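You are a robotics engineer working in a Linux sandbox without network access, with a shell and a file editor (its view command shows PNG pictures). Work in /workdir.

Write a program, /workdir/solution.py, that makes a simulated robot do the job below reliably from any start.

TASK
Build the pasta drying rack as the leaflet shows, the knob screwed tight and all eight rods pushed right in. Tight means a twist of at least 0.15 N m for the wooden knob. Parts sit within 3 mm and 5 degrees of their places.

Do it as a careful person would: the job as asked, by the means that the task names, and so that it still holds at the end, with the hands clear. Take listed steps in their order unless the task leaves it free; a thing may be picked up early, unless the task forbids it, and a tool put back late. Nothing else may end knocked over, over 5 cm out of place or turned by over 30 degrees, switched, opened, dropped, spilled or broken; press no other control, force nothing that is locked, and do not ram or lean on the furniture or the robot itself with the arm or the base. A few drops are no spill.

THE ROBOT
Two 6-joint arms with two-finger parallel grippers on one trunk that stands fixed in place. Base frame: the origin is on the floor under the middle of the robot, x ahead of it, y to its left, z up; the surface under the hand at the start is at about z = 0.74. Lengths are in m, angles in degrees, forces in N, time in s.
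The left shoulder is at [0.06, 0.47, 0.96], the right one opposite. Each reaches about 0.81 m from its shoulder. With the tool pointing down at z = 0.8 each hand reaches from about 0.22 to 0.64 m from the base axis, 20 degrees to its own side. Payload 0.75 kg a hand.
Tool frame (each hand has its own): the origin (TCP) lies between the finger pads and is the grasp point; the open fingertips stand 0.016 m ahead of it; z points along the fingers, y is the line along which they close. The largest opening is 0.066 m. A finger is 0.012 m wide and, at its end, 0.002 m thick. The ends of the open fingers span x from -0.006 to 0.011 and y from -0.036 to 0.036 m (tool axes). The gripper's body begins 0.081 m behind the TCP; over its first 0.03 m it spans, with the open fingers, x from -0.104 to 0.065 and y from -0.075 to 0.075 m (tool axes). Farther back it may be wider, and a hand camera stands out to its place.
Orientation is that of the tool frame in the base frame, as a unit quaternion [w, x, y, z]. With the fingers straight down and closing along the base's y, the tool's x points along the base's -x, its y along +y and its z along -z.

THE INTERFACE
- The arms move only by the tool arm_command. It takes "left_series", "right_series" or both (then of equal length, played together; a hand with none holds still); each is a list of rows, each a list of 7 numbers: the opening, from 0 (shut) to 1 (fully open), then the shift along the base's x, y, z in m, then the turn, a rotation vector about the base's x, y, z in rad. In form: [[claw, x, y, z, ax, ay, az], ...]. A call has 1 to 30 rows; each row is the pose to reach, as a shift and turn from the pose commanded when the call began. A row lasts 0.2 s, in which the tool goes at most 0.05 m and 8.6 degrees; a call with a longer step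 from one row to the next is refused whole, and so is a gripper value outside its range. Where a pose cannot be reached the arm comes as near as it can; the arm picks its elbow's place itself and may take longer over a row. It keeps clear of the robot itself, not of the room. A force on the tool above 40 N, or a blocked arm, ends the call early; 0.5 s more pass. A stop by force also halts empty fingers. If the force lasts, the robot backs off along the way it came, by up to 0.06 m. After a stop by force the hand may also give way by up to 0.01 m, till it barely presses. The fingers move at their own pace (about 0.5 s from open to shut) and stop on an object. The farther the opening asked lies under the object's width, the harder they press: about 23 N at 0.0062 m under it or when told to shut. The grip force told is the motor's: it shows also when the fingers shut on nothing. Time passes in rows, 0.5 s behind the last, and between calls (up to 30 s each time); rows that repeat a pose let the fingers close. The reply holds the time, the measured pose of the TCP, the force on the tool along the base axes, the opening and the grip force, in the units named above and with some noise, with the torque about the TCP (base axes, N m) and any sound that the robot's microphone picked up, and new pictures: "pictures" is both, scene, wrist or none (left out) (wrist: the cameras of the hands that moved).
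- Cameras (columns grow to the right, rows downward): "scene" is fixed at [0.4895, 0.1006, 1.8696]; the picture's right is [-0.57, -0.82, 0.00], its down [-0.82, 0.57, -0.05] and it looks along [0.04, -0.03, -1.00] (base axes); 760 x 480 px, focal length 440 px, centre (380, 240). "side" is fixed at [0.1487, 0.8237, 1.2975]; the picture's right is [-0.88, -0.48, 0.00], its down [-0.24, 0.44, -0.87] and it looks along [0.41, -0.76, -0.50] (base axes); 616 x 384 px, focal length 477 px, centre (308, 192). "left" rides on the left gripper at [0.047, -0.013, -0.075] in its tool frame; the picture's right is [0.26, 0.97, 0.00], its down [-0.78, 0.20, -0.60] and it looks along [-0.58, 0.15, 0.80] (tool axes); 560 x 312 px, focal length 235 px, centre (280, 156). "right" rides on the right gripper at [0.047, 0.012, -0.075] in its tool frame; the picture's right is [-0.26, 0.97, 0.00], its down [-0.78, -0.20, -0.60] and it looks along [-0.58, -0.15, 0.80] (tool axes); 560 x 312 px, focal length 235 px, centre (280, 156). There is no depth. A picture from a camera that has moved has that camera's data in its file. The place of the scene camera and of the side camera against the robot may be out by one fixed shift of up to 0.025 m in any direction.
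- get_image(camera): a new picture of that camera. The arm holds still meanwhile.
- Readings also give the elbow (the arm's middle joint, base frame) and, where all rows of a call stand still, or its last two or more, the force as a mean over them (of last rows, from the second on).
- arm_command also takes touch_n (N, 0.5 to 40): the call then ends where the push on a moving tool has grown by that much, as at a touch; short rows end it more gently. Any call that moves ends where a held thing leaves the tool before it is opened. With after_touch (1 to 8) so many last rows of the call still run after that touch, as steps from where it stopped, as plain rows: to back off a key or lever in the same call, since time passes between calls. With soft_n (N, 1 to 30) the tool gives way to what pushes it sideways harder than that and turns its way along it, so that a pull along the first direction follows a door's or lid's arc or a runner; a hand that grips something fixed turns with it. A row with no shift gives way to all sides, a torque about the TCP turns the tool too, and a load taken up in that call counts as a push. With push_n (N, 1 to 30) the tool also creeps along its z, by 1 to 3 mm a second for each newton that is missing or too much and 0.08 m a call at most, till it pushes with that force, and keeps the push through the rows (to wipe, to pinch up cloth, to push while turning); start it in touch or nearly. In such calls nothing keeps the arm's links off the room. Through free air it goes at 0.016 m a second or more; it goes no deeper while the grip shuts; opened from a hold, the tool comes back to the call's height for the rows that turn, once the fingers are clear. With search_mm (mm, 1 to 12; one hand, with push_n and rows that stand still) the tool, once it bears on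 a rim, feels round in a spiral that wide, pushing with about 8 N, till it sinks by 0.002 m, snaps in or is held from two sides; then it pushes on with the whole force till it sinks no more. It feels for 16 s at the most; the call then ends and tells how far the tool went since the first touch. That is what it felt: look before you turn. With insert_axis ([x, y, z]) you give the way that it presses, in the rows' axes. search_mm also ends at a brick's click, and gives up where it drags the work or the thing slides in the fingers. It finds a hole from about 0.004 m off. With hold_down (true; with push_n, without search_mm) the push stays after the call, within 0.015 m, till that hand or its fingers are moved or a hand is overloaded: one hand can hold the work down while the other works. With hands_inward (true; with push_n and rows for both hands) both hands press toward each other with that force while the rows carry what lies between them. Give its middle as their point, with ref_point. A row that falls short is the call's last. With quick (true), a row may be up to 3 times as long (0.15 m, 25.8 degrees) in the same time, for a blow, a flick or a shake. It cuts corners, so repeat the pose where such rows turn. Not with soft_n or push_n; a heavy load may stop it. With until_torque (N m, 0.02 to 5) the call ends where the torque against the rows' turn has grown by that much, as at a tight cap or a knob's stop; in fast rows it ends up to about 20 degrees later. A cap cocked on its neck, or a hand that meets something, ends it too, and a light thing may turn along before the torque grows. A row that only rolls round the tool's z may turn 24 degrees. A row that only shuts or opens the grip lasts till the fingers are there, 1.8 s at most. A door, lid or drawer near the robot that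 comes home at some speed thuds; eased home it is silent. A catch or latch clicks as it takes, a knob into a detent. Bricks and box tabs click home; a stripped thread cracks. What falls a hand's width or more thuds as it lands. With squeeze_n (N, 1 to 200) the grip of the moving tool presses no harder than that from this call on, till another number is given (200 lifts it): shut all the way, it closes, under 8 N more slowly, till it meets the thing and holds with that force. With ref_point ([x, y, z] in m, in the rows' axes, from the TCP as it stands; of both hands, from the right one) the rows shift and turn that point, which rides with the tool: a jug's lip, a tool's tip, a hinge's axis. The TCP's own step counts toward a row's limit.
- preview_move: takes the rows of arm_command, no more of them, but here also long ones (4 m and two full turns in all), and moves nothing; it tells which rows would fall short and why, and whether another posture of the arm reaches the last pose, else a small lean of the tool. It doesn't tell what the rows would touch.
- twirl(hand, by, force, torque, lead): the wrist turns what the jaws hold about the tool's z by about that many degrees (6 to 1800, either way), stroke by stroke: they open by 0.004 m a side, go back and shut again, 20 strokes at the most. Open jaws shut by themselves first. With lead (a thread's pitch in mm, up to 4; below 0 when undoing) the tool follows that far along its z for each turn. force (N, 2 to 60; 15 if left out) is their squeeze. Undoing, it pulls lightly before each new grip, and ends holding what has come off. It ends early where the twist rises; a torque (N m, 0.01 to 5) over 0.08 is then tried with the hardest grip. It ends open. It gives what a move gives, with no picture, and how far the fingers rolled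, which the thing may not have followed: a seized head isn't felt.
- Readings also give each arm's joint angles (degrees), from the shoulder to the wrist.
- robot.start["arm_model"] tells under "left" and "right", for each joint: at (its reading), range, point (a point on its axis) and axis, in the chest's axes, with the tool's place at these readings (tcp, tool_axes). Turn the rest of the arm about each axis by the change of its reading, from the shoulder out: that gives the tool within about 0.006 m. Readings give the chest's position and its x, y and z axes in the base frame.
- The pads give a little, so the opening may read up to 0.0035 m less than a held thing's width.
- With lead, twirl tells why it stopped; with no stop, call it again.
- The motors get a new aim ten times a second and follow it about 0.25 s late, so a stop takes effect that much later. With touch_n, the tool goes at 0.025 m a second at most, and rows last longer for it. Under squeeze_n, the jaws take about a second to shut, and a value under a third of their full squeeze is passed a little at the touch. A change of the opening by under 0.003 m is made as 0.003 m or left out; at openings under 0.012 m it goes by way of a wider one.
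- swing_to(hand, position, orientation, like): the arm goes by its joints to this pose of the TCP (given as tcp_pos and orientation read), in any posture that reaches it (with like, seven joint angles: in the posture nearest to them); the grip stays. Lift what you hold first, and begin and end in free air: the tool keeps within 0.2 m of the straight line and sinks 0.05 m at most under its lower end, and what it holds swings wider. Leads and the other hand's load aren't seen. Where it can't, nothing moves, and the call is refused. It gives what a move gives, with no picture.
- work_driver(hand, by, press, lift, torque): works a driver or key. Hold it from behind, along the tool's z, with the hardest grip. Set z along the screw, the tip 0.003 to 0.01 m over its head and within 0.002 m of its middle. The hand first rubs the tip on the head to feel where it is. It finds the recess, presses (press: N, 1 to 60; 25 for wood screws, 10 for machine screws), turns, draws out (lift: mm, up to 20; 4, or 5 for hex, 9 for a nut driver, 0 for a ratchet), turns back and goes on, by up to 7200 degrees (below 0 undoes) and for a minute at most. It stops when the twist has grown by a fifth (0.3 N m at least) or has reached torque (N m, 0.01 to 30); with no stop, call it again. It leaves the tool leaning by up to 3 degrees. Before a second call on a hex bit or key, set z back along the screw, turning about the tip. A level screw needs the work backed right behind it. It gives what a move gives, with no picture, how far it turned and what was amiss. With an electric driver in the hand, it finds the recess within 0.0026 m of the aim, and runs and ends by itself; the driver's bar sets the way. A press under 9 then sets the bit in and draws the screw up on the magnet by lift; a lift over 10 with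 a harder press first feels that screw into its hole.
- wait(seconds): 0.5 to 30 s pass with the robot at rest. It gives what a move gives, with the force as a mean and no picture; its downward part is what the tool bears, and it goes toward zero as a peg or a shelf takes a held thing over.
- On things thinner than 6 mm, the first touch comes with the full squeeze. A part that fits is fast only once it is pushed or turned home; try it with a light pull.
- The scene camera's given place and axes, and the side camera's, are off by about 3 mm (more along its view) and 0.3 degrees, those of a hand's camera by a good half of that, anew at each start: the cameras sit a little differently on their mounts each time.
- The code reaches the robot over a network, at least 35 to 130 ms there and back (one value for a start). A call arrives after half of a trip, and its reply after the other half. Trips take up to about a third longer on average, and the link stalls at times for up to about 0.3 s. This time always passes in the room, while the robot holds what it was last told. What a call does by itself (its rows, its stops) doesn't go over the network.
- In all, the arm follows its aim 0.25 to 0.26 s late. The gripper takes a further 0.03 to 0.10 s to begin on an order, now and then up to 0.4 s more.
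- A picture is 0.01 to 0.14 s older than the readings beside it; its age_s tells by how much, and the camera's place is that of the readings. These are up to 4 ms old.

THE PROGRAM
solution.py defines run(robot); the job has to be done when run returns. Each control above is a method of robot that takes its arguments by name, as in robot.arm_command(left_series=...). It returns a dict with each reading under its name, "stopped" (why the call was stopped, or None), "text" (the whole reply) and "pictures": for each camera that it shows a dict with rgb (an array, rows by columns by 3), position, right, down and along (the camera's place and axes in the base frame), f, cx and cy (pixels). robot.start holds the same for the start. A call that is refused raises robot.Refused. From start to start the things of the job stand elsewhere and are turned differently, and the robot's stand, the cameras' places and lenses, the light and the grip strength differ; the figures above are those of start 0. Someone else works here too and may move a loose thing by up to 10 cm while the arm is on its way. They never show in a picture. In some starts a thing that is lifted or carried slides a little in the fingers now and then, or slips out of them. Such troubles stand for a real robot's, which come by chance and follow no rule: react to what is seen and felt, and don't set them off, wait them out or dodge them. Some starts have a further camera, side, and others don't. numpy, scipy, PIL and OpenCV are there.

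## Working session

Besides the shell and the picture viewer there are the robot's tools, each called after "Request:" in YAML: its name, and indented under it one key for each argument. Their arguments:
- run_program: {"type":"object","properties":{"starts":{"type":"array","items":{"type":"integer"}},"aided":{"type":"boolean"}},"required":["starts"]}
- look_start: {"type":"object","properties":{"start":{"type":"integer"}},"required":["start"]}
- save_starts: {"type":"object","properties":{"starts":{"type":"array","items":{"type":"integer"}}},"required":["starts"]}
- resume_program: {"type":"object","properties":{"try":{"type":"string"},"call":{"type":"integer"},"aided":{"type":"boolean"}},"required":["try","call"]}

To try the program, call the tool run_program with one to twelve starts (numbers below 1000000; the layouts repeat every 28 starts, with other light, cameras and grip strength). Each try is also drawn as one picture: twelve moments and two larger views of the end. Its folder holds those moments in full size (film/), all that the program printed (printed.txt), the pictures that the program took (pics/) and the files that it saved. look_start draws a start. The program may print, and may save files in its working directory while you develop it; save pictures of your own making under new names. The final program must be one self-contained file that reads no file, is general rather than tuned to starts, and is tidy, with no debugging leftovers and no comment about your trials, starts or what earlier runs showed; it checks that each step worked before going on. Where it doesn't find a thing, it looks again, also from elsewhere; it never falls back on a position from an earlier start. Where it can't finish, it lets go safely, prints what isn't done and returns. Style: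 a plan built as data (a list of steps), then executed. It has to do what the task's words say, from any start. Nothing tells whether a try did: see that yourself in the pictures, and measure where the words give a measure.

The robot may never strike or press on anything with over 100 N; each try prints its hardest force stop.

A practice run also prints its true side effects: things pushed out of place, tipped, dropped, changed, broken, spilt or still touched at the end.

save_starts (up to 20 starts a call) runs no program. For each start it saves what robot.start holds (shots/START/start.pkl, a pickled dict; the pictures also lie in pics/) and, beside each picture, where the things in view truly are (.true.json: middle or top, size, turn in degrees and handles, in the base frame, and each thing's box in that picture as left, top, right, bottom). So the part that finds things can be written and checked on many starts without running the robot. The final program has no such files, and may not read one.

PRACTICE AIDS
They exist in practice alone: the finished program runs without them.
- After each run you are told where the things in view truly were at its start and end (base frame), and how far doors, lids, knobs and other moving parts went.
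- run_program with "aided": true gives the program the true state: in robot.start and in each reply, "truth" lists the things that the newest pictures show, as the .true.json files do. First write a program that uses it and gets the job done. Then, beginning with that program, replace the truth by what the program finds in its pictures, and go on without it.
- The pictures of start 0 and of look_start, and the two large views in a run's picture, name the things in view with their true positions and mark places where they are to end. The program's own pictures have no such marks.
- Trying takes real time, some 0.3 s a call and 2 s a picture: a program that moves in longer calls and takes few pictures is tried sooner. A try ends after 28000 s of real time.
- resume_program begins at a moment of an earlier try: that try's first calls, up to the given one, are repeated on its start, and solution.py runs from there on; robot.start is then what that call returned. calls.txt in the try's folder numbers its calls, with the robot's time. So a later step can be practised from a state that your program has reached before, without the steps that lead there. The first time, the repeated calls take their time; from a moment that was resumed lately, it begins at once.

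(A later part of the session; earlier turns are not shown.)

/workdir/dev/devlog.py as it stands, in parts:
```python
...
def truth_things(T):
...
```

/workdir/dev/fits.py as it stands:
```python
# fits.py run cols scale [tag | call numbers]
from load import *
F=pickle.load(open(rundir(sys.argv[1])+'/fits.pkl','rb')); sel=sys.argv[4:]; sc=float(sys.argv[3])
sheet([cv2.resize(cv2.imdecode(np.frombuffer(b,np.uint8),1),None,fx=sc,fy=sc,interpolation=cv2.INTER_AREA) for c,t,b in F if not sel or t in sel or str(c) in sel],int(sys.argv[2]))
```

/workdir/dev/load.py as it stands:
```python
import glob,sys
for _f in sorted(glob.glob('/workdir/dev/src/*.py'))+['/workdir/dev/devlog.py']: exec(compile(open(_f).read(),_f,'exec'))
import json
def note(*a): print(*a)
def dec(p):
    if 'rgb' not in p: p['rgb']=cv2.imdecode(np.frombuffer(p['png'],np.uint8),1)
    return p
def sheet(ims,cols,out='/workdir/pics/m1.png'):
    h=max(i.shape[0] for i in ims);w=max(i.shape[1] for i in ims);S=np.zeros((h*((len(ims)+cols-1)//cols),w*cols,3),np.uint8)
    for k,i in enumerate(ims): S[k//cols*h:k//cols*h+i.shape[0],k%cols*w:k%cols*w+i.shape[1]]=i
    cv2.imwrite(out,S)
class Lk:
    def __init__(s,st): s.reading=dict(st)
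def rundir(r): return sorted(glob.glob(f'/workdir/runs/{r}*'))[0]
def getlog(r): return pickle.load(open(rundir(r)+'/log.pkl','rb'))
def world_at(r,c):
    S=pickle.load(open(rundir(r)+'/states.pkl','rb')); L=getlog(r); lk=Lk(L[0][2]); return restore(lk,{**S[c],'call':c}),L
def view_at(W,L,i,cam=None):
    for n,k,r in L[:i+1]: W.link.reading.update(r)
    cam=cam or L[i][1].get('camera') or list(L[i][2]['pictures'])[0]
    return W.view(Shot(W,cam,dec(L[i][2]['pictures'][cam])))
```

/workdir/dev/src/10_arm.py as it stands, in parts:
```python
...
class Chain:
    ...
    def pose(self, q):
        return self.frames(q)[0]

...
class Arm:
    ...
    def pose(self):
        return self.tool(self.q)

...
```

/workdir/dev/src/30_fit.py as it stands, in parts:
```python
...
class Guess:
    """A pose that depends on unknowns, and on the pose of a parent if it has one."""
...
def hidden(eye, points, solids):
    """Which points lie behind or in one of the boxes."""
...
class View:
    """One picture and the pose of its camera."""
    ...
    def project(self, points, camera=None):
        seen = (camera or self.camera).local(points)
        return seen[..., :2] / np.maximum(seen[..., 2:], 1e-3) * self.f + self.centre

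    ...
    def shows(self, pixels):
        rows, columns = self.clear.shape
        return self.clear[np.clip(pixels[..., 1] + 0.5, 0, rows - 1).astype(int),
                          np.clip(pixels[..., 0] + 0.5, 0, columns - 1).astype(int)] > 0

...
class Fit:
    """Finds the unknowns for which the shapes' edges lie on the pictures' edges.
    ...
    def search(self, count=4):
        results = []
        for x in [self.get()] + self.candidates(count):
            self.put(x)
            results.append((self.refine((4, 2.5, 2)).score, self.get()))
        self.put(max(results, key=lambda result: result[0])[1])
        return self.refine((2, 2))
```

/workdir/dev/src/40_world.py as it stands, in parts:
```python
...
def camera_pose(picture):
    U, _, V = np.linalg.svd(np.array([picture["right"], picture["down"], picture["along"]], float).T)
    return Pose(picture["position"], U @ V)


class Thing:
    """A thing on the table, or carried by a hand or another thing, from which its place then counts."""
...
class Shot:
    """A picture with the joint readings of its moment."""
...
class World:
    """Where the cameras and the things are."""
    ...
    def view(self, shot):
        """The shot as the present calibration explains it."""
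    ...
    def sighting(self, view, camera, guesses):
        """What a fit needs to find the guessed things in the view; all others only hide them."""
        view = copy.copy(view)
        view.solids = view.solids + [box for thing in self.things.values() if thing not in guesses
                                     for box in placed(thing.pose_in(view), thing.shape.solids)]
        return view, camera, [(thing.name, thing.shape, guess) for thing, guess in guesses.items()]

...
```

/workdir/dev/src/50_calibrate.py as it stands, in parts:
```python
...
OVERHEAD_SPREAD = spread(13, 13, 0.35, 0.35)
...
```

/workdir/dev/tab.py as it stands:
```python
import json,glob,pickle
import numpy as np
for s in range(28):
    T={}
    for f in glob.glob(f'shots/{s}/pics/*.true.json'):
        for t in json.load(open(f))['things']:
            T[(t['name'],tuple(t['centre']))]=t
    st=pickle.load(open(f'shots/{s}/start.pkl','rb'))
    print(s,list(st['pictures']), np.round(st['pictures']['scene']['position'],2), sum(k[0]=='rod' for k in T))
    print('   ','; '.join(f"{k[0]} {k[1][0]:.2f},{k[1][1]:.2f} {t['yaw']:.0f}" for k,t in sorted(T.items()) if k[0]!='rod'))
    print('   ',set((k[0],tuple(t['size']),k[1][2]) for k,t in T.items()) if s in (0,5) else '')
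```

```bash
cd /workdir; python3 dev/tab.py; python3 - <<'E'
import json
d=json.load(open('shots/0/pics/000_scene.true.json'))
print(json.dumps(d)[:2500])
E
ls shots/0 shots/0/pics
```

```text
0 ['scene', 'right', 'left', 'side'] [0.49 0.1  1.87] 8
    dark hub 0.70,0.43 -40; green spacer 0.56,-0.36 119; marble foot 0.48,0.09 59; pale hub 0.67,0.11 -173; rod rest 0.53,0.38 -93; rod rest 0.54,-0.22 -113; square post 0.81,0.27 -117; wooden knob 0.77,-0.37 -179
    {('wooden knob', (0.032, 0.032, 0.031), 0.755), ('green spacer', (0.028, 0.028, 0.022), 0.751), ('marble foot', (0.15, 0.15, 0.024), 0.752), ('pale hub', (0.06, 0.06, 0.026), 0.753), ('rod rest', (0.16, 0.13, 0.019), 0.749), ('rod', (0.012, 0.012, 0.17), 0.76), ('dark hub', (0.06, 0.06, 0.026), 0.753), ('square post', (0.024, 0.024, 0.27), 0.886)}
1 ['scene', 'right', 'left', 'side'] [0.26 0.14 2.22] 8
    dark hub 0.58,0.35 -105; green spacer 0.56,-0.26 4; marble foot 0.53,0.11 89; pale hub 0.52,-0.11 54; rod rest 0.37,-0.29 -108; rod rest 0.42,0.29 -81; square post 0.71,0.26 -73; wooden knob 0.68,-0.50 -16
    
2 ['scene', 'right', 'left', 'side'] [0.24 0.32 1.8 ] 8
    dark hub 0.52,0.42 -30; green spacer 0.64,-0.37 167; marble foot 0.38,0.10 90; pale hub 0.54,0.07 116; rod rest 0.44,0.27 -94; rod rest 0.47,-0.24 -103; square post 0.79,0.27 -80; wooden knob 0.77,-0.32 -101
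    
3 ['scene', 'right', 'left', 'side'] [0.38 0.11 1.95] 8
    dark hub 0.46,0.45 -73; green spacer 0.41,-0.16 -121; marble foot 0.56,0.00 44; pale hub 0.50,-0.16 -96; rod rest 0.39,0.25 -92; rod rest 0.54,-0.33 -80; square post 0.64,0.24 -85; wooden knob 0.70,-0.50 122
    
4 ['scene', 'right', 'left', 'side'] [0.24 0.14 1.76] 8
    dark hub 0.67,0.16 -64; green spacer 0.55,-0.33 -60; marble foot 0.53,-0.01 7; pale hub 0.61,-0.23 36; rod rest 0.42,-0.24 -85; rod rest 0.46,0.22 -92; square post 0.64,0.30 -91; wooden knob 0.52,-0.53 -64
    
5 ['scene', 'right', 'left', 'side'] [ 0.66 -0.09  1.82] 8
    dark hub 0.74,0.31 -80; green spacer 0.51,-0.14 25; marble foot 0.55,0.02 53; pale hub 0.41,-0.19 80; rod rest 0.55,0.25 -67; rod rest 0.61,-0.28 -98; square post 0.77,0.15 -97; wooden knob 0.71,-0.45 -102
    {('wooden knob', (0.032, 0.032, 0.031), 0.755), ('green spacer', (0.028, 0.028, 0.022), 0.751), ('marble foot', (0.15, 0.15, 0.024), 0.752), ('pale hub', (0.06, 0.06, 0.026), 0.753), ('rod rest', (0.16, 0.13, 0.019), 0.749), ('rod', (0.012, 0.012, 0.17), 0.76), ('dark hub', (0.06, 0.06, 0.026), 0.753), ('square post', (0.024, 0.024, 0.27), 0.886)}
6 ['scene', 'right', 'left', 'side'] [0.08 0.1  2.21] 8
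    dark hub 0.66,0.35 -95; green spacer 0.59,-0.17 148; marble foot 0.38,-0.11 -178; pale hub 0.63,-0.41 89; rod rest 0.36,0.13 -76; rod rest 0.46,-0.32 -97; square post 0.67,0.24 -117; wooden knob 0.68,-0.48 134
    
7 ['scene', 'right', 'left', 'side'] [0.25 0.28 1.84] 8
    dark hub 0.70,0.55 -33; green spacer 0.46,-0.05 23; marble foot 0.59,0.16 70; pale hub 0.60,-0.05 156; rod rest 0.41,-0.23 -115; rod rest 0.46,0.38 -58; square post 0.66,0.32 -90; wooden knob 0.66,-0.16 -69
    
8 ['scene', 'right', 'left', 'side'] [0.26 0.34 1.83] 8
    dark hub 0.66,0.52 111; green spacer 0.61,-0.32 -69; marble foot 0.53,0.16 -106; pale hub 0.58,-0.17 -24; rod rest 0.39,-0.18 -78; rod rest 0.49,0.38 -87; square post 0.67,0.39 -95; wooden knob 0.67,-0.30 126
    
9 ['scene', 'right', 'left', 'side'] [0.24 0.18 1.81] 8
    dark hub 0.68,0.15 -96; green spacer 0.68,-0.22 -105; marble foot 0.45,-0.05 102; pale hub 0.65,-0.09 31; post holder 0.56,0.15 -54; rod rest 0.44,-0.26 -69; square post 0.56,0.15 -54; wooden knob 0.65,-0.43 -55
    
10 ['scene', 'right', 'left', 'side'] [0.21 0.07 1.77] 8
    dark hub 0.58,0.18 166; green spacer 0.63,-0.10 -174; marble foot 0.51,0.00 2; pale hub 0.53,-0.14 9; rod rest 0.41,0.28 -91; rod rest 0.48,-0.33 -94; square post 0.72,0.16 -76; wooden knob 0.63,-0.37 -165
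    
11 ['scene', 'right', 'left', 'side'] [ 0.28 -0.1   1.85] 8
    dark hub 0.71,0.37 5; green spacer 0.62,-0.24 -130; marble foot 0.58,0.04 50; pale hub 0.63,-0.15 22; rod rest 0.42,-0.28 -94; rod rest 0.48,0.28 -117; square post 0.72,0.27 -78; wooden knob 0.50,-0.44 60
    
12 ['scene', 'right', 'left', 'side'] [0.28 0.13 1.82] 8
    dark hub 0.75,0.39 27; green spacer 0.54,-0.16 -163; marble foot 0.48,0.05 140; pale hub 0.65,-0.35 96; rod rest 0.50,-0.33 -79; rod rest 0.57,0.27 -103; square post 0.72,0.18 -83; wooden knob 0.73,-0.38 42
    
13 ['scene', 'right', 'left', 'side'] [0.27 0.5  1.8 ] 8
    dark hub 0.50,0.58 45; green spacer 0.42,-0.22 12; marble foot 0.53,0.17 12; pale hub 0.62,-0.02 86; rod rest 0.43,0.39 -73; rod rest 0.46,-0.04 -63; square post 0.66,0.48 -119; wooden knob 0.74,-0.19 -109
    
14 ['scene', 'right', 'left', 'side'] [ 0.21 -0.01  1.88] 8
    dark hub 0.63,0.38 22; green spacer 0.77,-0.40 -157; marble foot 0.48,0.01 47; pale hub 0.58,-0.17 -136; rod rest 0.39,-0.22 -76; rod rest 0.42,0.31 -58; square post 0.65,0.18 -82; wooden knob 0.62,-0.27 -94
    
15 ['scene', 'right', 'left', 'side'] [0.29 0.07 1.82] 8
    dark hub 0.56,0.08 70; green spacer 0.40,-0.06 -132; marble foot 0.61,-0.10 25; pale hub 0.48,-0.48 90; rod rest 0.39,0.30 -98; rod rest 0.42,-0.32 -98; square post 0.69,0.27 -88; wooden knob 0.57,-0.47 167
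    
16 ['scene', 'right', 'left', 'side'] [0.66 0.05 1.8 ] 8
    dark hub 0.61,0.21 159; green spacer 0.57,-0.07 160; marble foot 0.45,0.12 -176; pale hub 0.52,-0.16 -179; rod rest 0.37,-0.21 -82; rod rest 0.38,0.37 -118; square post 0.67,0.37 -112; wooden knob 0.72,-0.23 179
    
17 ['scene', 'right', 'left', 'side'] [0.67 0.   1.87] 8
    dark hub 0.76,0.41 -125; green spacer 0.76,-0.41 -179; marble foot 0.53,0.08 148; pale hub 0.48,-0.08 88; rod rest 0.47,-0.27 -126; rod rest 0.50,0.34 -89; square post 0.77,0.23 -63; wooden knob 0.69,-0.37 -85
    
18 ['scene', 'right', 'left', 'side'] [0.27 0.13 1.85] 8
    dark hub 0.54,0.16 46; green spacer 0.66,-0.33 -4; marble foot 0.53,-0.02 21; pale hub 0.78,-0.37 -133; rod rest 0.45,0.34 -101; rod rest 0.45,-0.27 -98; square post 0.64,0.30 -89; wooden knob 0.44,-0.40 -66
    
19 ['scene', 'right', 'left', 'side'] [0.19 0.09 1.9 ] 8
    dark hub 0.49,0.48 -96; green spacer 0.58,-0.10 108; marble foot 0.44,-0.04 20; pale hub 0.55,-0.47 135; rod rest 0.37,0.30 -95; rod rest 0.42,-0.29 -103; square post 0.69,0.27 -56; wooden knob 0.65,-0.47 132
    
20 ['scene', 'right', 'left', 'side'] [0.06 0.3  2.29] 8
    dark hub 0.77,0.53 119; green spacer 0.43,-0.04 -24; marble foot 0.59,0.07 126; pale hub 0.38,0.04 38; rod rest 0.45,0.33 -105; square post 0.69,0.38 -83; wooden knob 0.67,-0.32 -82
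    
21 ['scene', 'right', 'left', 'side'] [0.14 0.33 2.12] 8
    dark hub 0.69,0.34 -12; green spacer 0.55,-0.51 -32; marble foot 0.45,0.03 100; pale hub 0.61,0.03 -100; rod rest 0.42,0.24 -86; rod rest 0.56,-0.24 -79; square post 0.66,0.23 -106; wooden knob 0.62,-0.53 140
    
22 ['scene', 'right', 'left', 'side'] [ 0.51 -0.19  1.88] 8
    dark hub 0.44,0.16 -155; green spacer 0.51,-0.44 -67; marble foot 0.40,-0.04 -22; pale hub 0.65,-0.37 -170; rod rest 0.44,-0.29 -70; rod rest 0.45,0.30 -87; square post 0.66,0.27 -65; wooden knob 0.75,-0.42 118
    
23 ['scene', 'right', 'left', 'side'] [0.29 0.13 1.8 ] 8
    dark hub 0.64,0.05 122; green spacer 0.55,-0.19 98; marble foot 0.45,0.01 103; pale hub 0.68,-0.14 -133; rod rest 0.38,-0.19 -110; rod rest 0.48,0.33 -118; square post 0.65,0.29 -78; wooden knob 0.60,-0.35 19
    
24 ['scene', 'right', 'left', 'side'] [0.24 0.13 1.79] 8
    dark hub 0.43,0.14 -133; green spacer 0.69,-0.35 89; marble foot 0.51,-0.05 -21; pale hub 0.58,-0.32 83; rod rest 0.40,-0.27 -82; rod rest 0.45,0.32 -80; square post 0.67,0.25 -81; wooden knob 0.49,-0.42 -115
    
25 ['scene', 'right', 'left', 'side'] [ 0.3  -0.08  1.83] 8
    dark hub 0.66,0.27 -88; green spacer 0.65,-0.15 -2; marble foot 0.47,-0.09 90; pale hub 0.70,-0.38 150; post holder 0.52,0.13 -101; rod rest 0.41,-0.30 -107; square post 0.52,0.13 -101; wooden knob 0.51,-0.45 -35
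    
26 ['scene', 'right', 'left', 'side'] [ 0.57 -0.23  1.88] 8
    dark hub 0.78,0.40 -60; green spacer 0.57,-0.12 68; marble foot 0.41,0.03 -73; pale hub 0.62,0.01 111; rod rest 0.41,0.26 -97; rod rest 0.47,-0.26 -82; square post 0.68,0.24 -55; wooden knob 0.49,-0.48 171
    
27 ['scene', 'right', 'left', 'side'] [0.18 0.21 1.86] 8
    dark hub 0.46,0.15 94; green spacer 0.64,-0.12 -7; marble foot 0.51,-0.01 -157; pale hub 0.52,-0.22 -57; rod rest 0.36,-0.23 -68; rod rest 0.46,0.33 -65; square post 0.69,0.25 -97; wooden knob 0.72,-0.42 68
    
{"time_s": 0.0, "things": [{"name": "marble foot", "centre": [0.481, 0.09, 0.752], "size": [0.15, 0.15, 0.024], "yaw": 59.0, "tilt": 0, "foot_top_z": [0.74, 0.764], "box": [352, 234, 416, 298]}, {"name": "square post", "centre": [0.815, 0.269, 0.886], "size": [0.024, 0.024, 0.27], "yaw": -117.0, "tilt": 0, "foot_top_z": [0.751, 1.021], "box": [209, 176, 254, 203]}, {"name": "pale hub", "centre": [0.668, 0.109, 0.753], "size": [0.06, 0.06, 0.026], "yaw": -173.0, "tilt": 0, "foot_top_z": [0.74, 0.766], "box": [318, 193, 352, 227]}, {"name": "green spacer", "centre": [0.557, -0.363, 0.751], "size": [0.028, 0.028, 0.022], "yaw": 119.0, "tilt": 0, "foot_top_z": [0.74, 0.762], "box": [503, 132, 519, 148]}, {"name": "dark hub", "centre": [0.697, 0.429, 0.753], "size": [0.06, 0.06, 0.026], "yaw": -40.0, "tilt": 0, "foot_top_z": [0.74, 0.766], "box": [210, 260, 240, 286]}, {"name": "rod", "centre": [0.529, 0.435, 0.76], "size": [0.012, 0.012, 0.17], "yaw": -93.0, "tilt": 90, "foot_top_z": [0.754, 0.766], "box": [240, 300, 279, 360]}, {"name": "rod", "centre": [0.527, 0.395, 0.76], "size": [0.012, 0.012, 0.17], "yaw": -93.0, "tilt": 90, "foot_top_z": [0.754, 0.766], "box": [254, 291, 293, 351]}, {"name": "rod", "centre": [0.525, 0.355, 0.76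], "size": [0.012, 0.012, 0.17], "yaw": -93.0, "tilt": 90, "foot_top_z": [0.754, 0.766], "box": [268, 283, 306, 343]}, {"name": "rod", "centre": [0.523, 0.315, 0.76], "size": [0.012, 0.012, 0.17], "yaw": -93.0, "tilt": 90, "foot_top_z": [0.754, 0.766], "box": [281, 274, 320, 334]}, {"name": "rod", "centre": [0.559, -0.163, 0.76], "size": [0.012, 0.012, 0.17], "yaw": -113.0, "tilt": 90, "foot_top_z": [0.754, 0.766], "box": [438, 150, 457, 216]}, {"name": "rod", "centre": [0.544, -0.2, 0.76], "size": [0.012, 0.012, 0.17], "yaw": -113.0, "tilt": 90, "foot_top_z": [0.754, 0.766], "box": [454, 147, 473, 213]}, {"name": "rod", "centre": [0.528, -0.237, 0.76], "size": [0.012, 0.012, 0.17], "yaw": -113.0, "tilt": 90, "foot_top_z": [0.754, 0.766], "box": [469, 144, 488, 209]}, {"name": "rod", "centre": [0.513, -0.273, 0.76], "size": [0.012, 0.012, 0.17], "yaw": -113.0, "tilt": 90, "foot_top_z": [0.754, 0.766], "box": [484, 140, 503, 206]}, {"name": "wooden knob", "centre": [0.766, -0.37, 0.755], "size": [0.032, 0.032, 0.031], "yaw": -179.0, "tilt": 0, "foot_top_z": [0.74, 0.771], "box": [460, 66, 473, 80]}, {"name": "rod rest", "centre": [0.536, -0.218, 0.749], "size": [0.16, 0.13, 0.019], "yaw": -113.0, "tilt": 0, "foot_top_z": [0.74, 0.7
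shots/0:
pics
start.pkl

shots/0/pics:
000_left.json
000_left.png
000_left.true.json
000_right.json
000_right.png
000_right.true.json
000_scene.json
000_scene.png
000_scene.true.json
000_side.json
000_side.png
000_side.true.json
```

View /workdir/start0/pics/000_scene.png

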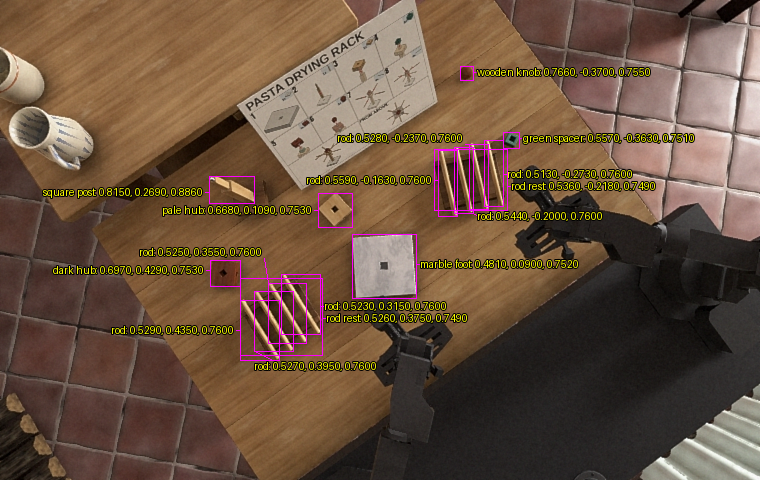

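Request:
save_starts:
  starts: [28,29,30,31,32,33,34,35,36,37,38,39,40,41,42,43,44,45,46,47]

```text
shots/28: start.pkl, pics/000_scene.true.json, pics/000_right.true.json, pics/000_left.true.json, pics/000_side.true.json
shots/29: start.pkl, pics/000_scene.true.json, pics/000_right.true.json, pics/000_left.true.json, pics/000_side.true.json
shots/30: start.pkl, pics/000_scene.true.json, pics/000_right.true.json, pics/000_left.true.json, pics/000_side.true.json
shots/31: start.pkl, pics/000_scene.true.json, pics/000_right.true.json, pics/000_left.true.json, pics/000_side.true.json
shots/32: start.pkl, pics/000_scene.true.json, pics/000_right.true.json, pics/000_left.true.json, pics/000_side.true.json
shots/33: start.pkl, pics/000_scene.true.json, pics/000_right.true.json, pics/000_left.true.json, pics/000_side.true.json
shots/34: start.pkl, pics/000_scene.true.json, pics/000_right.true.json, pics/000_left.true.json, pics/000_side.true.json
shots/35: start.pkl, pics/000_scene.true.json, pics/000_right.true.json, pics/000_left.true.json, pics/000_side.true.json
shots/36: start.pkl, pics/000_scene.true.json, pics/000_right.true.json, pics/000_left.true.json, pics/000_side.true.json
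shots/37: start.pkl, pics/000_scene.true.json, pics/000_right.true.json, pics/000_left.true.json, pics/000_side.true.json
shots/38: start.pkl, pics/000_scene.true.json, pics/000_right.true.json, pics/000_left.true.json, pics/000_side.true.json
shots/39: start.pkl, pics/000_scene.true.json, pics/000_right.true.json, pics/000_left.true.json, pics/000_side.true.json
shots/40: start.pkl, pics/000_scene.true.json, pics/000_right.true.json, pics/000_left.true.json, pics/000_side.true.json
shots/41: start.pkl, pics/000_scene.true.json, pics/000_right.true.json, pics/000_left.true.json, pics/000_side.true.json
shots/42: start.pkl, pics/000_scene.true.json, pics/000_right.true.json, pics/000_left.true.json, pics/000_side.true.json
shots/43: start.pkl, pics/000_scene.true.json, pics/000_right.true.json, pics/000_left.true.json, pics/000_side.true.json
shots/44: start.pkl, pics/000_scene.true.json, pics/000_right.true.json, pics/000_left.true.json, pics/000_side.true.json
shots/45: start.pkl, pics/000_scene.true.json, pics/000_right.true.json, pics/000_left.true.json, pics/000_side.true.json
shots/46: start.pkl, pics/000_scene.true.json, pics/000_right.true.json, pics/000_left.true.json, pics/000_side.true.json
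shots/47: start.pkl, pics/000_scene.true.json, pics/000_right.true.json, pics/000_left.true.json, pics/000_side.true.json
```

Request:
save_starts:
  starts: [48,49,50,51,52,53,54,55,56,57,58,59,60,61,62,63,64,65,66,67]

```text
shots/48: start.pkl, pics/000_scene.true.json, pics/000_right.true.json, pics/000_left.true.json, pics/000_side.true.json
shots/49: start.pkl, pics/000_scene.true.json, pics/000_right.true.json, pics/000_left.true.json, pics/000_side.true.json
shots/50: start.pkl, pics/000_scene.true.json, pics/000_right.true.json, pics/000_left.true.json, pics/000_side.true.json
shots/51: start.pkl, pics/000_scene.true.json, pics/000_right.true.json, pics/000_left.true.json, pics/000_side.true.json
shots/52: start.pkl, pics/000_scene.true.json, pics/000_right.true.json, pics/000_left.true.json, pics/000_side.true.json
shots/53: start.pkl, pics/000_scene.true.json, pics/000_right.true.json, pics/000_left.true.json, pics/000_side.true.json
shots/54: start.pkl, pics/000_scene.true.json, pics/000_right.true.json, pics/000_left.true.json, pics/000_side.true.json
shots/55: start.pkl, pics/000_scene.true.json, pics/000_right.true.json, pics/000_left.true.json, pics/000_side.true.json
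shots/56: start.pkl, pics/000_scene.true.json, pics/000_right.true.json, pics/000_left.true.json, pics/000_side.true.json
shots/57: start.pkl, pics/000_scene.true.json, pics/000_right.true.json, pics/000_left.true.json, pics/000_side.true.json
shots/58: start.pkl, pics/000_scene.true.json, pics/000_right.true.json, pics/000_left.true.json, pics/000_side.true.json
shots/59: start.pkl, pics/000_scene.true.json, pics/000_right.true.json, pics/000_left.true.json, pics/000_side.true.json
shots/60: start.pkl, pics/000_scene.true.json, pics/000_right.true.json, pics/000_left.true.json, pics/000_side.true.json
shots/61: start.pkl, pics/000_scene.true.json, pics/000_right.true.json, pics/000_left.true.json, pics/000_side.true.json
shots/62: start.pkl, pics/000_scene.true.json, pics/000_right.true.json, pics/000_left.true.json, pics/000_side.true.json
shots/63: start.pkl, pics/000_scene.true.json, pics/000_right.true.json, pics/000_left.true.json, pics/000_side.true.json
shots/64: start.pkl, pics/000_scene.true.json, pics/000_right.true.json, pics/000_left.true.json, pics/000_side.true.json
shots/65: start.pkl, pics/000_scene.true.json, pics/000_right.true.json, pics/000_left.true.json, pics/000_side.true.json
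shots/66: start.pkl, pics/000_scene.true.json, pics/000_right.true.json, pics/000_left.true.json, pics/000_side.true.json
shots/67: start.pkl, pics/000_scene.true.json, pics/000_right.true.json, pics/000_left.true.json, pics/000_side.true.json
```

```bash
cd /workdir; cat > dev/rect.py <<'E'
from load import *
ims=[]
for s in map(int,sys.argv[3:]):
    st=pickle.load(open(f'/workdir/shots/{s}/start.pkl','rb')); p=st['pictures']['scene']; v=View(p,camera_pose(p))
    r=float(sys.argv[2])/1000
    X,Y=np.meshgrid(np.arange(1.0,.2,-r),np.arange(.7,-.7,-r),indexing='ij'); px=v.project(np.dstack([X,Y,0*X+.76])).astype(np.float32)
    im=cv2.remap(p['rgb'][...,::-1],px[...,0],px[...,1],cv2.INTER_CUBIC); cv2.putText(im,f"{s} f{p['f']:.0f} z{p['position'][2]:.2f} {p['rgb'].shape[1]}",(5,15),0,.5,(0,255,255),1); ims.append(im)
sheet(ims,int(sys.argv[1]))
E
cd dev; python3 rect.py 4 2.8 0 1 2 3 4 5 6 7 8 9 10 11 12 13 14 15
```

```text
(no output)
```

View /workdir/pics/m1.png

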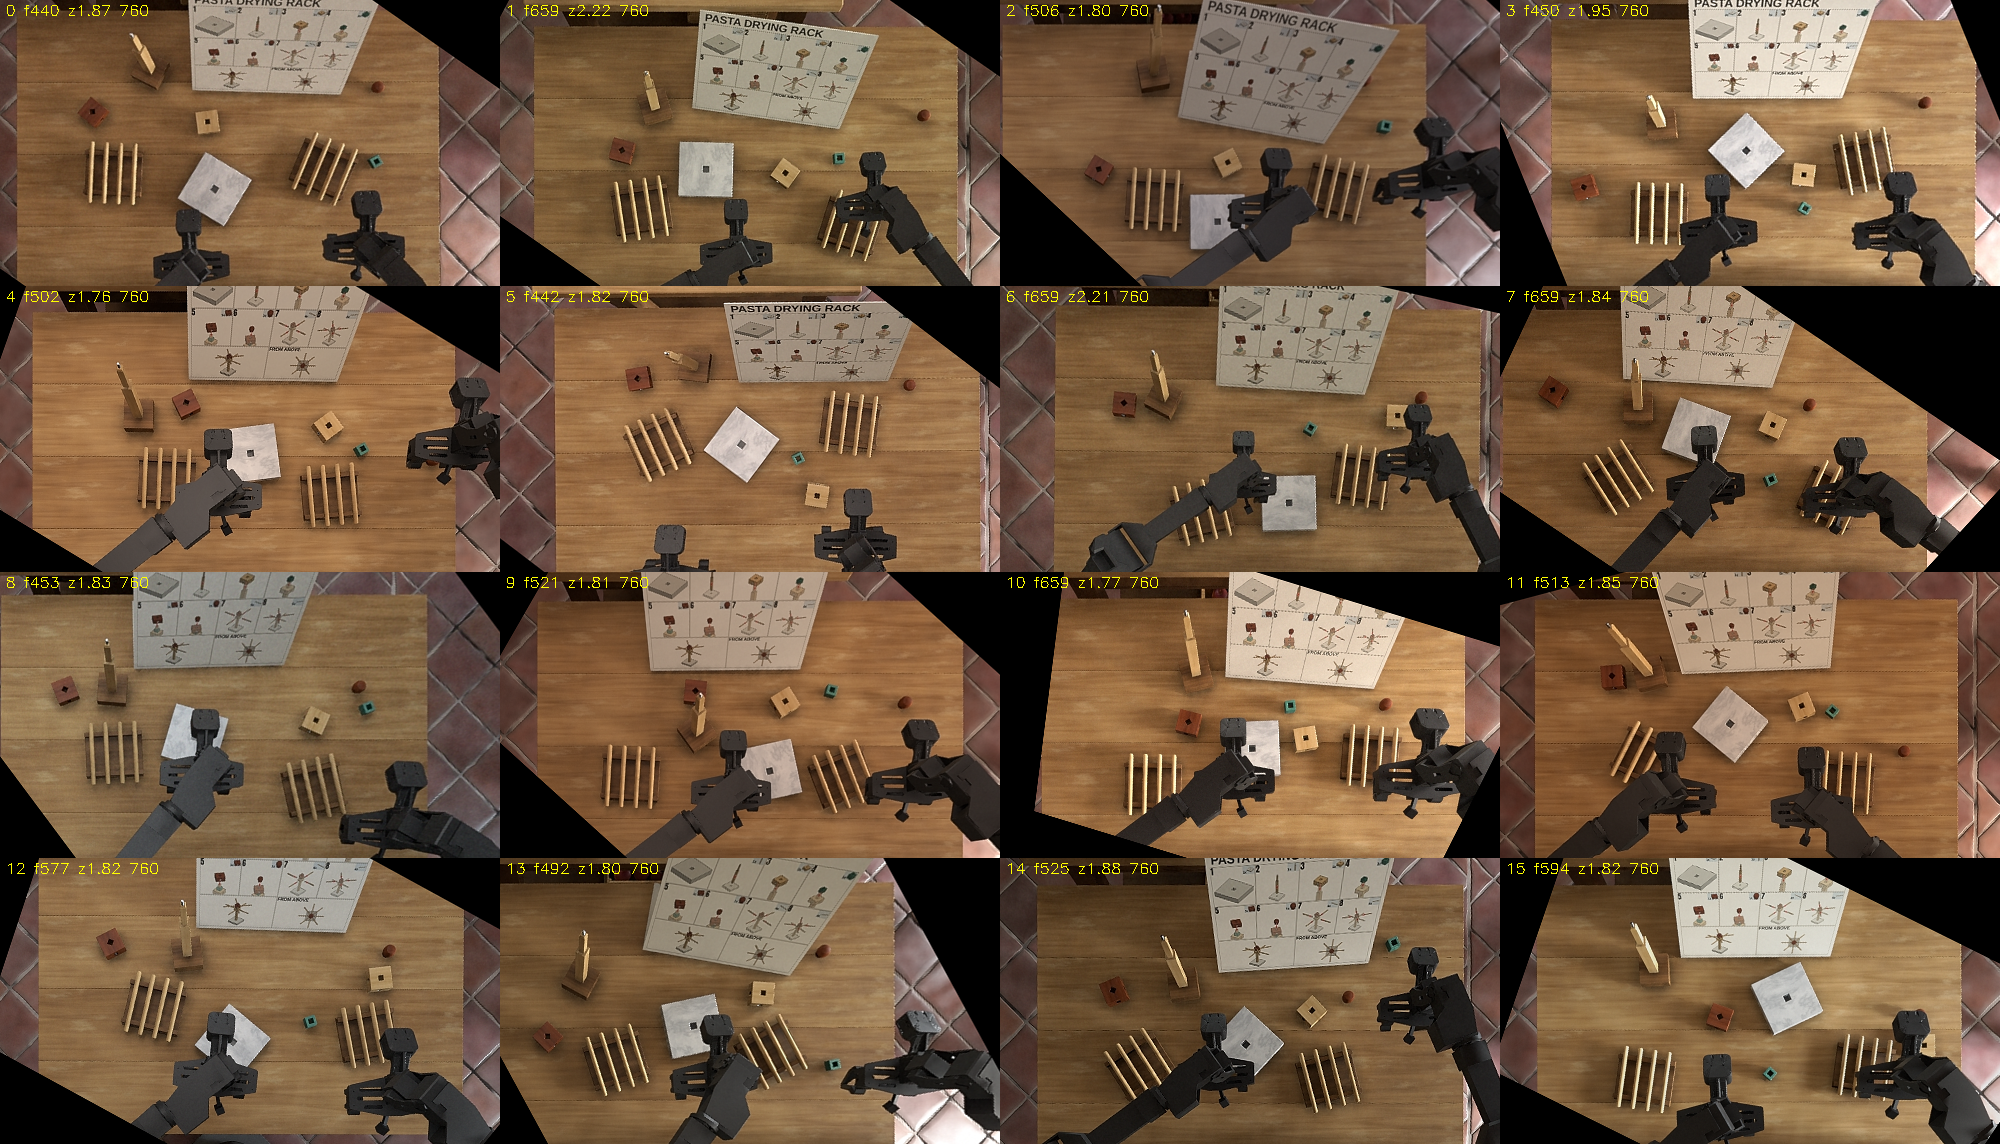

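```bash
cd /workdir/dev; cat > col.py <<'E'
from load import *
def note(*a): pass
def keep_fit(*a): pass
from collections import defaultdict
S=defaultdict(list)
pts={'foot':[(x,y,.024) for x in(-.05,0,.05) for y in(-.05,.05)],'pale hub':[(x,y,.026) for x in(-.019,.019) for y in(-.019,.019)],'dark hub':[(x,y,.026) for x in(-.019,.019) for y in(-.019,.019)],
 'spacer':[(.011,0,.022),(-.011,0,.022),(0,.011,.022),(0,-.011,.022)],'knob':[(x,y,.028) for x in(-.005,.005) for y in(-.005,.005)],'holder':[(x,y,.03) for x in(-.028,.028) for y in(-.028,.028)],'rod':[(0,0,z) for z in(-.06,0,.06)],'post':[(0,0,z) for z in(.06,.1,.14)]}
for s in range(68):
    st=pickle.load(open(f'/workdir/shots/{s}/start.pkl','rb')); W=World(Lk(st)); T=truth_things(json.load(open(f'/workdir/shots/{s}/pics/000_scene.true.json'))['things'])
    W.things={n:Thing(n,P) for n,P in T.items()}
    v=W.view(Shot(W,'scene',st['pictures']['scene'])); cam=Guess(W.overhead,OVERHEAD_SPREAD); marks=[t for t in W.things.values() if len(t.shape.edges)]
    f=Fit([W.sighting(v,cam,{t:Guess(t.pose) for t in marks})]).search(); v.camera=cam.pose()
    X,Y=np.meshgrid(np.arange(.3,.8,.01),np.arange(-.5,.5,.01)); P=np.c_[X.ravel(),Y.ravel(),0*X.ravel()+.74]; P=P[~hidden(v.camera.p,P,v.solids)]; px=v.project(P); px=px[v.shows(px)]
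    get=lambda px: np.log(v.image[np.round(px[:,1]).astype(int),np.round(px[:,0]).astype(int)]+4)
    tab=np.median(get(px),0); S['table'].append(tab); S['cam'].append(cam.own.value*1e3)
    for t in marks:
        P=t.pose(pts[t.kind]); P=P[~hidden(v.camera.p,P,v.solids)]
        px=v.project(P); px=px[v.shows(px)]
        if len(px)>2: S[t.kind].append(np.median(get(px),0)-tab)
M=np.array([[1,1,1],[1,-1,0],[0,1,-1]])/[[3],[1],[1]]
for k,a in S.items():
    a=np.array(a); a=a@M.T if k!='cam' else a; print(k,len(a),'mean',a.mean(0),'sd',a.std(0),'min',a.min(0),'max',a.max(0))
E
time python3 col.py
```

```text
table 68 mean [4.66 0.27 0.42] sd [0.11 0.04 0.04] min [4.35 0.17 0.34] max [4.94 0.39 0.53]
cam 68 mean [0.91 2.6  8.63 0.48 0.71 0.55] sd [6.7  6.65 4.43 3.22 3.63 3.59] min [-13.62 -11.18   1.04  -7.84  -7.93  -8.73] max [13.11 19.17 19.14  7.28  9.72  9.57]
foot 59 mean [ 0.55 -0.25 -0.39] sd [0.05 0.01 0.02] min [ 0.43 -0.27 -0.43] max [ 0.64 -0.21 -0.3 ]
post 67 mean [ 0.02 -0.03  0.01] sd [0.33 0.06 0.07] min [-0.57 -0.27 -0.21] max [0.8 0.1 0.2]
pale hub 64 mean [ 0.33 -0.07 -0.05] sd [0.04 0.01 0.02] min [ 0.25 -0.09 -0.1 ] max [ 0.46 -0.04  0.03]
spacer 64 mean [ 0.03 -0.56 -0.29] sd [0.07 0.05 0.02] min [-0.09 -0.66 -0.34] max [ 0.22 -0.41 -0.23]
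dark hub 65 mean [-0.41  0.29 -0.06] sd [0.14 0.06 0.1 ] min [-0.8   0.11 -0.16] max [-0.17  0.42  0.22]
knob 60 mean [-0.47  0.3  -0.05] sd [0.11 0.07 0.05] min [-0.6  -0.11 -0.24] max [0.14 0.37 0.05]
holder 67 mean [-0.26  0.06 -0.01] sd [0.08 0.02 0.04] min [-0.68  0.01 -0.07] max [-0.16  0.12  0.11]
rod 387 mean [ 0.28 -0.07 -0.05] sd [0.16 0.04 0.05] min [-0.2  -0.21 -0.23] max [0.73 0.05 0.13]
real	0m59.503s
user	1m17.309s
sys	0m0.895s
```

```bash
cd /workdir/dev
python3 - <<'E'
from load import *
L=getlog('022')
print([(i,k.get('camera')) for i,(n,k,r) in enumerate(L) if n=='get_image'])
E
grep -n "locate\|CHECK" ../runs/022_start10/notes.txt | cut -c1-150 | head -20
```

```text
[(8, 'left'), (9, 'right'), (16, 'left'), (20, 'left'), (25, 'left'), (28, 'left'), (32, 'left'), (33, 'right'), (38, 'left'), (39, 'right'), (44, 'left'), (45, 'right'), (50, 'left'), (51, 'right'), (54, 'left'), (55, 'right'), (61, 'right'), (63, 'right'), (65, 'right'), (67, 'right'), (69, 'right')]
6:[9] locate ['left', 'right'] 1.0 {'dark hub': (0.79, 233, [0.1, -0.3, 0.3, 0.2, 0.1, -1.4]), 'knob': (0.57, 86, [-0.1, 0.3, -0.2, -1.0, -0.0, -0.0])
8:[12] CHECKPOINT knob done 348
12:[16] locate ['left'] 1.5 {'rod 4': (0.88, 103, [1.2, 1.2, 0.3, 0.0, -0.0, -0.0]), 'rod 1': (0.91, 33, [0.0, 1.0, 0.3, 0.0, -0.0, -0.1]), 'rod 2': (
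13:[20] locate ['left'] 1.5 {'rod 4': (0.88, 105, [1.3, -0.1, 0.5, 0.0, -0.1, 0.0]), 'rod 1': (0.89, 18, [-0.0, -0.1, 0.1, -0.0, 0.0, -0.2]), 'rod 2':
14:[25] locate ['left'] 0.7 {'rod 4': (0.78, 95, [0.1, 0.1, 0.6, -0.0, -0.0, 0.0]), 'rod 1': (0, 0, [0.0, 0.0, 0.0, 0.0, 0.0, 0.0]), 'rod 2': (0.93, 2
18:[28] locate ['left'] 1.0 {'rod 4': (0.97, 60, [-0.1, -0.5, -0.2, -0.0, -0.2, -0.3])}
19:[28] CHECKPOINT rod picked 364
20:[33] locate ['left', 'right'] 1.0 {'rod 4': (0.8, 118, [0.3, 0.0, 0.3, 0.0, -0.1, 0.2]), 'pale hub': (0.79, 81, [0.1, 0.2, 0.0, -0.2, 0.3, 0.2]), '
22:[39] locate ['left', 'right'] 1.0 {'rod 4': (0.79, 129, [-0.0, 0.1, 0.5, 0.0, -0.3, 0.1]), 'pale hub': (0.8, 76, [0.0, -0.1, -0.0, 0.0, -0.0, 0.3])
24:[45] locate ['left', 'right'] 1.0 {'rod 4': (0.78, 123, [1.1, -0.0, 0.3, -0.0, -0.4, 0.0]), 'pale hub': (0.81, 77, [0.0, -0.0, 0.0, 0.0, -0.1, 0.0]
26:[51] locate ['left', 'right'] 1.0 {'rod 4': (0.79, 133, [-1.9, 0.1, 0.7, 0.0, 0.1, -0.0]), 'pale hub': (0.79, 79, [-0.1, 0.0, -0.0, -0.1, 0.2, 0.1]
28:[55] locate ['left', 'right'] 1.0 {'rod 4': (0.8, 132, [-1.1, 0.1, -0.7, -0.0, 0.6, 0.0]), 'pale hub': (0.8, 79, [0.0, 0.0, 0.0, 0.0, -0.3, -0.2]),
30:[59] CHECKPOINT rod presented 395
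42:[69] CHECKPOINT rod in 405
```

```bash
cd /workdir/dev; python3 fits.py 022 2 0.9 16 25 51
```

```text
(no output)
```

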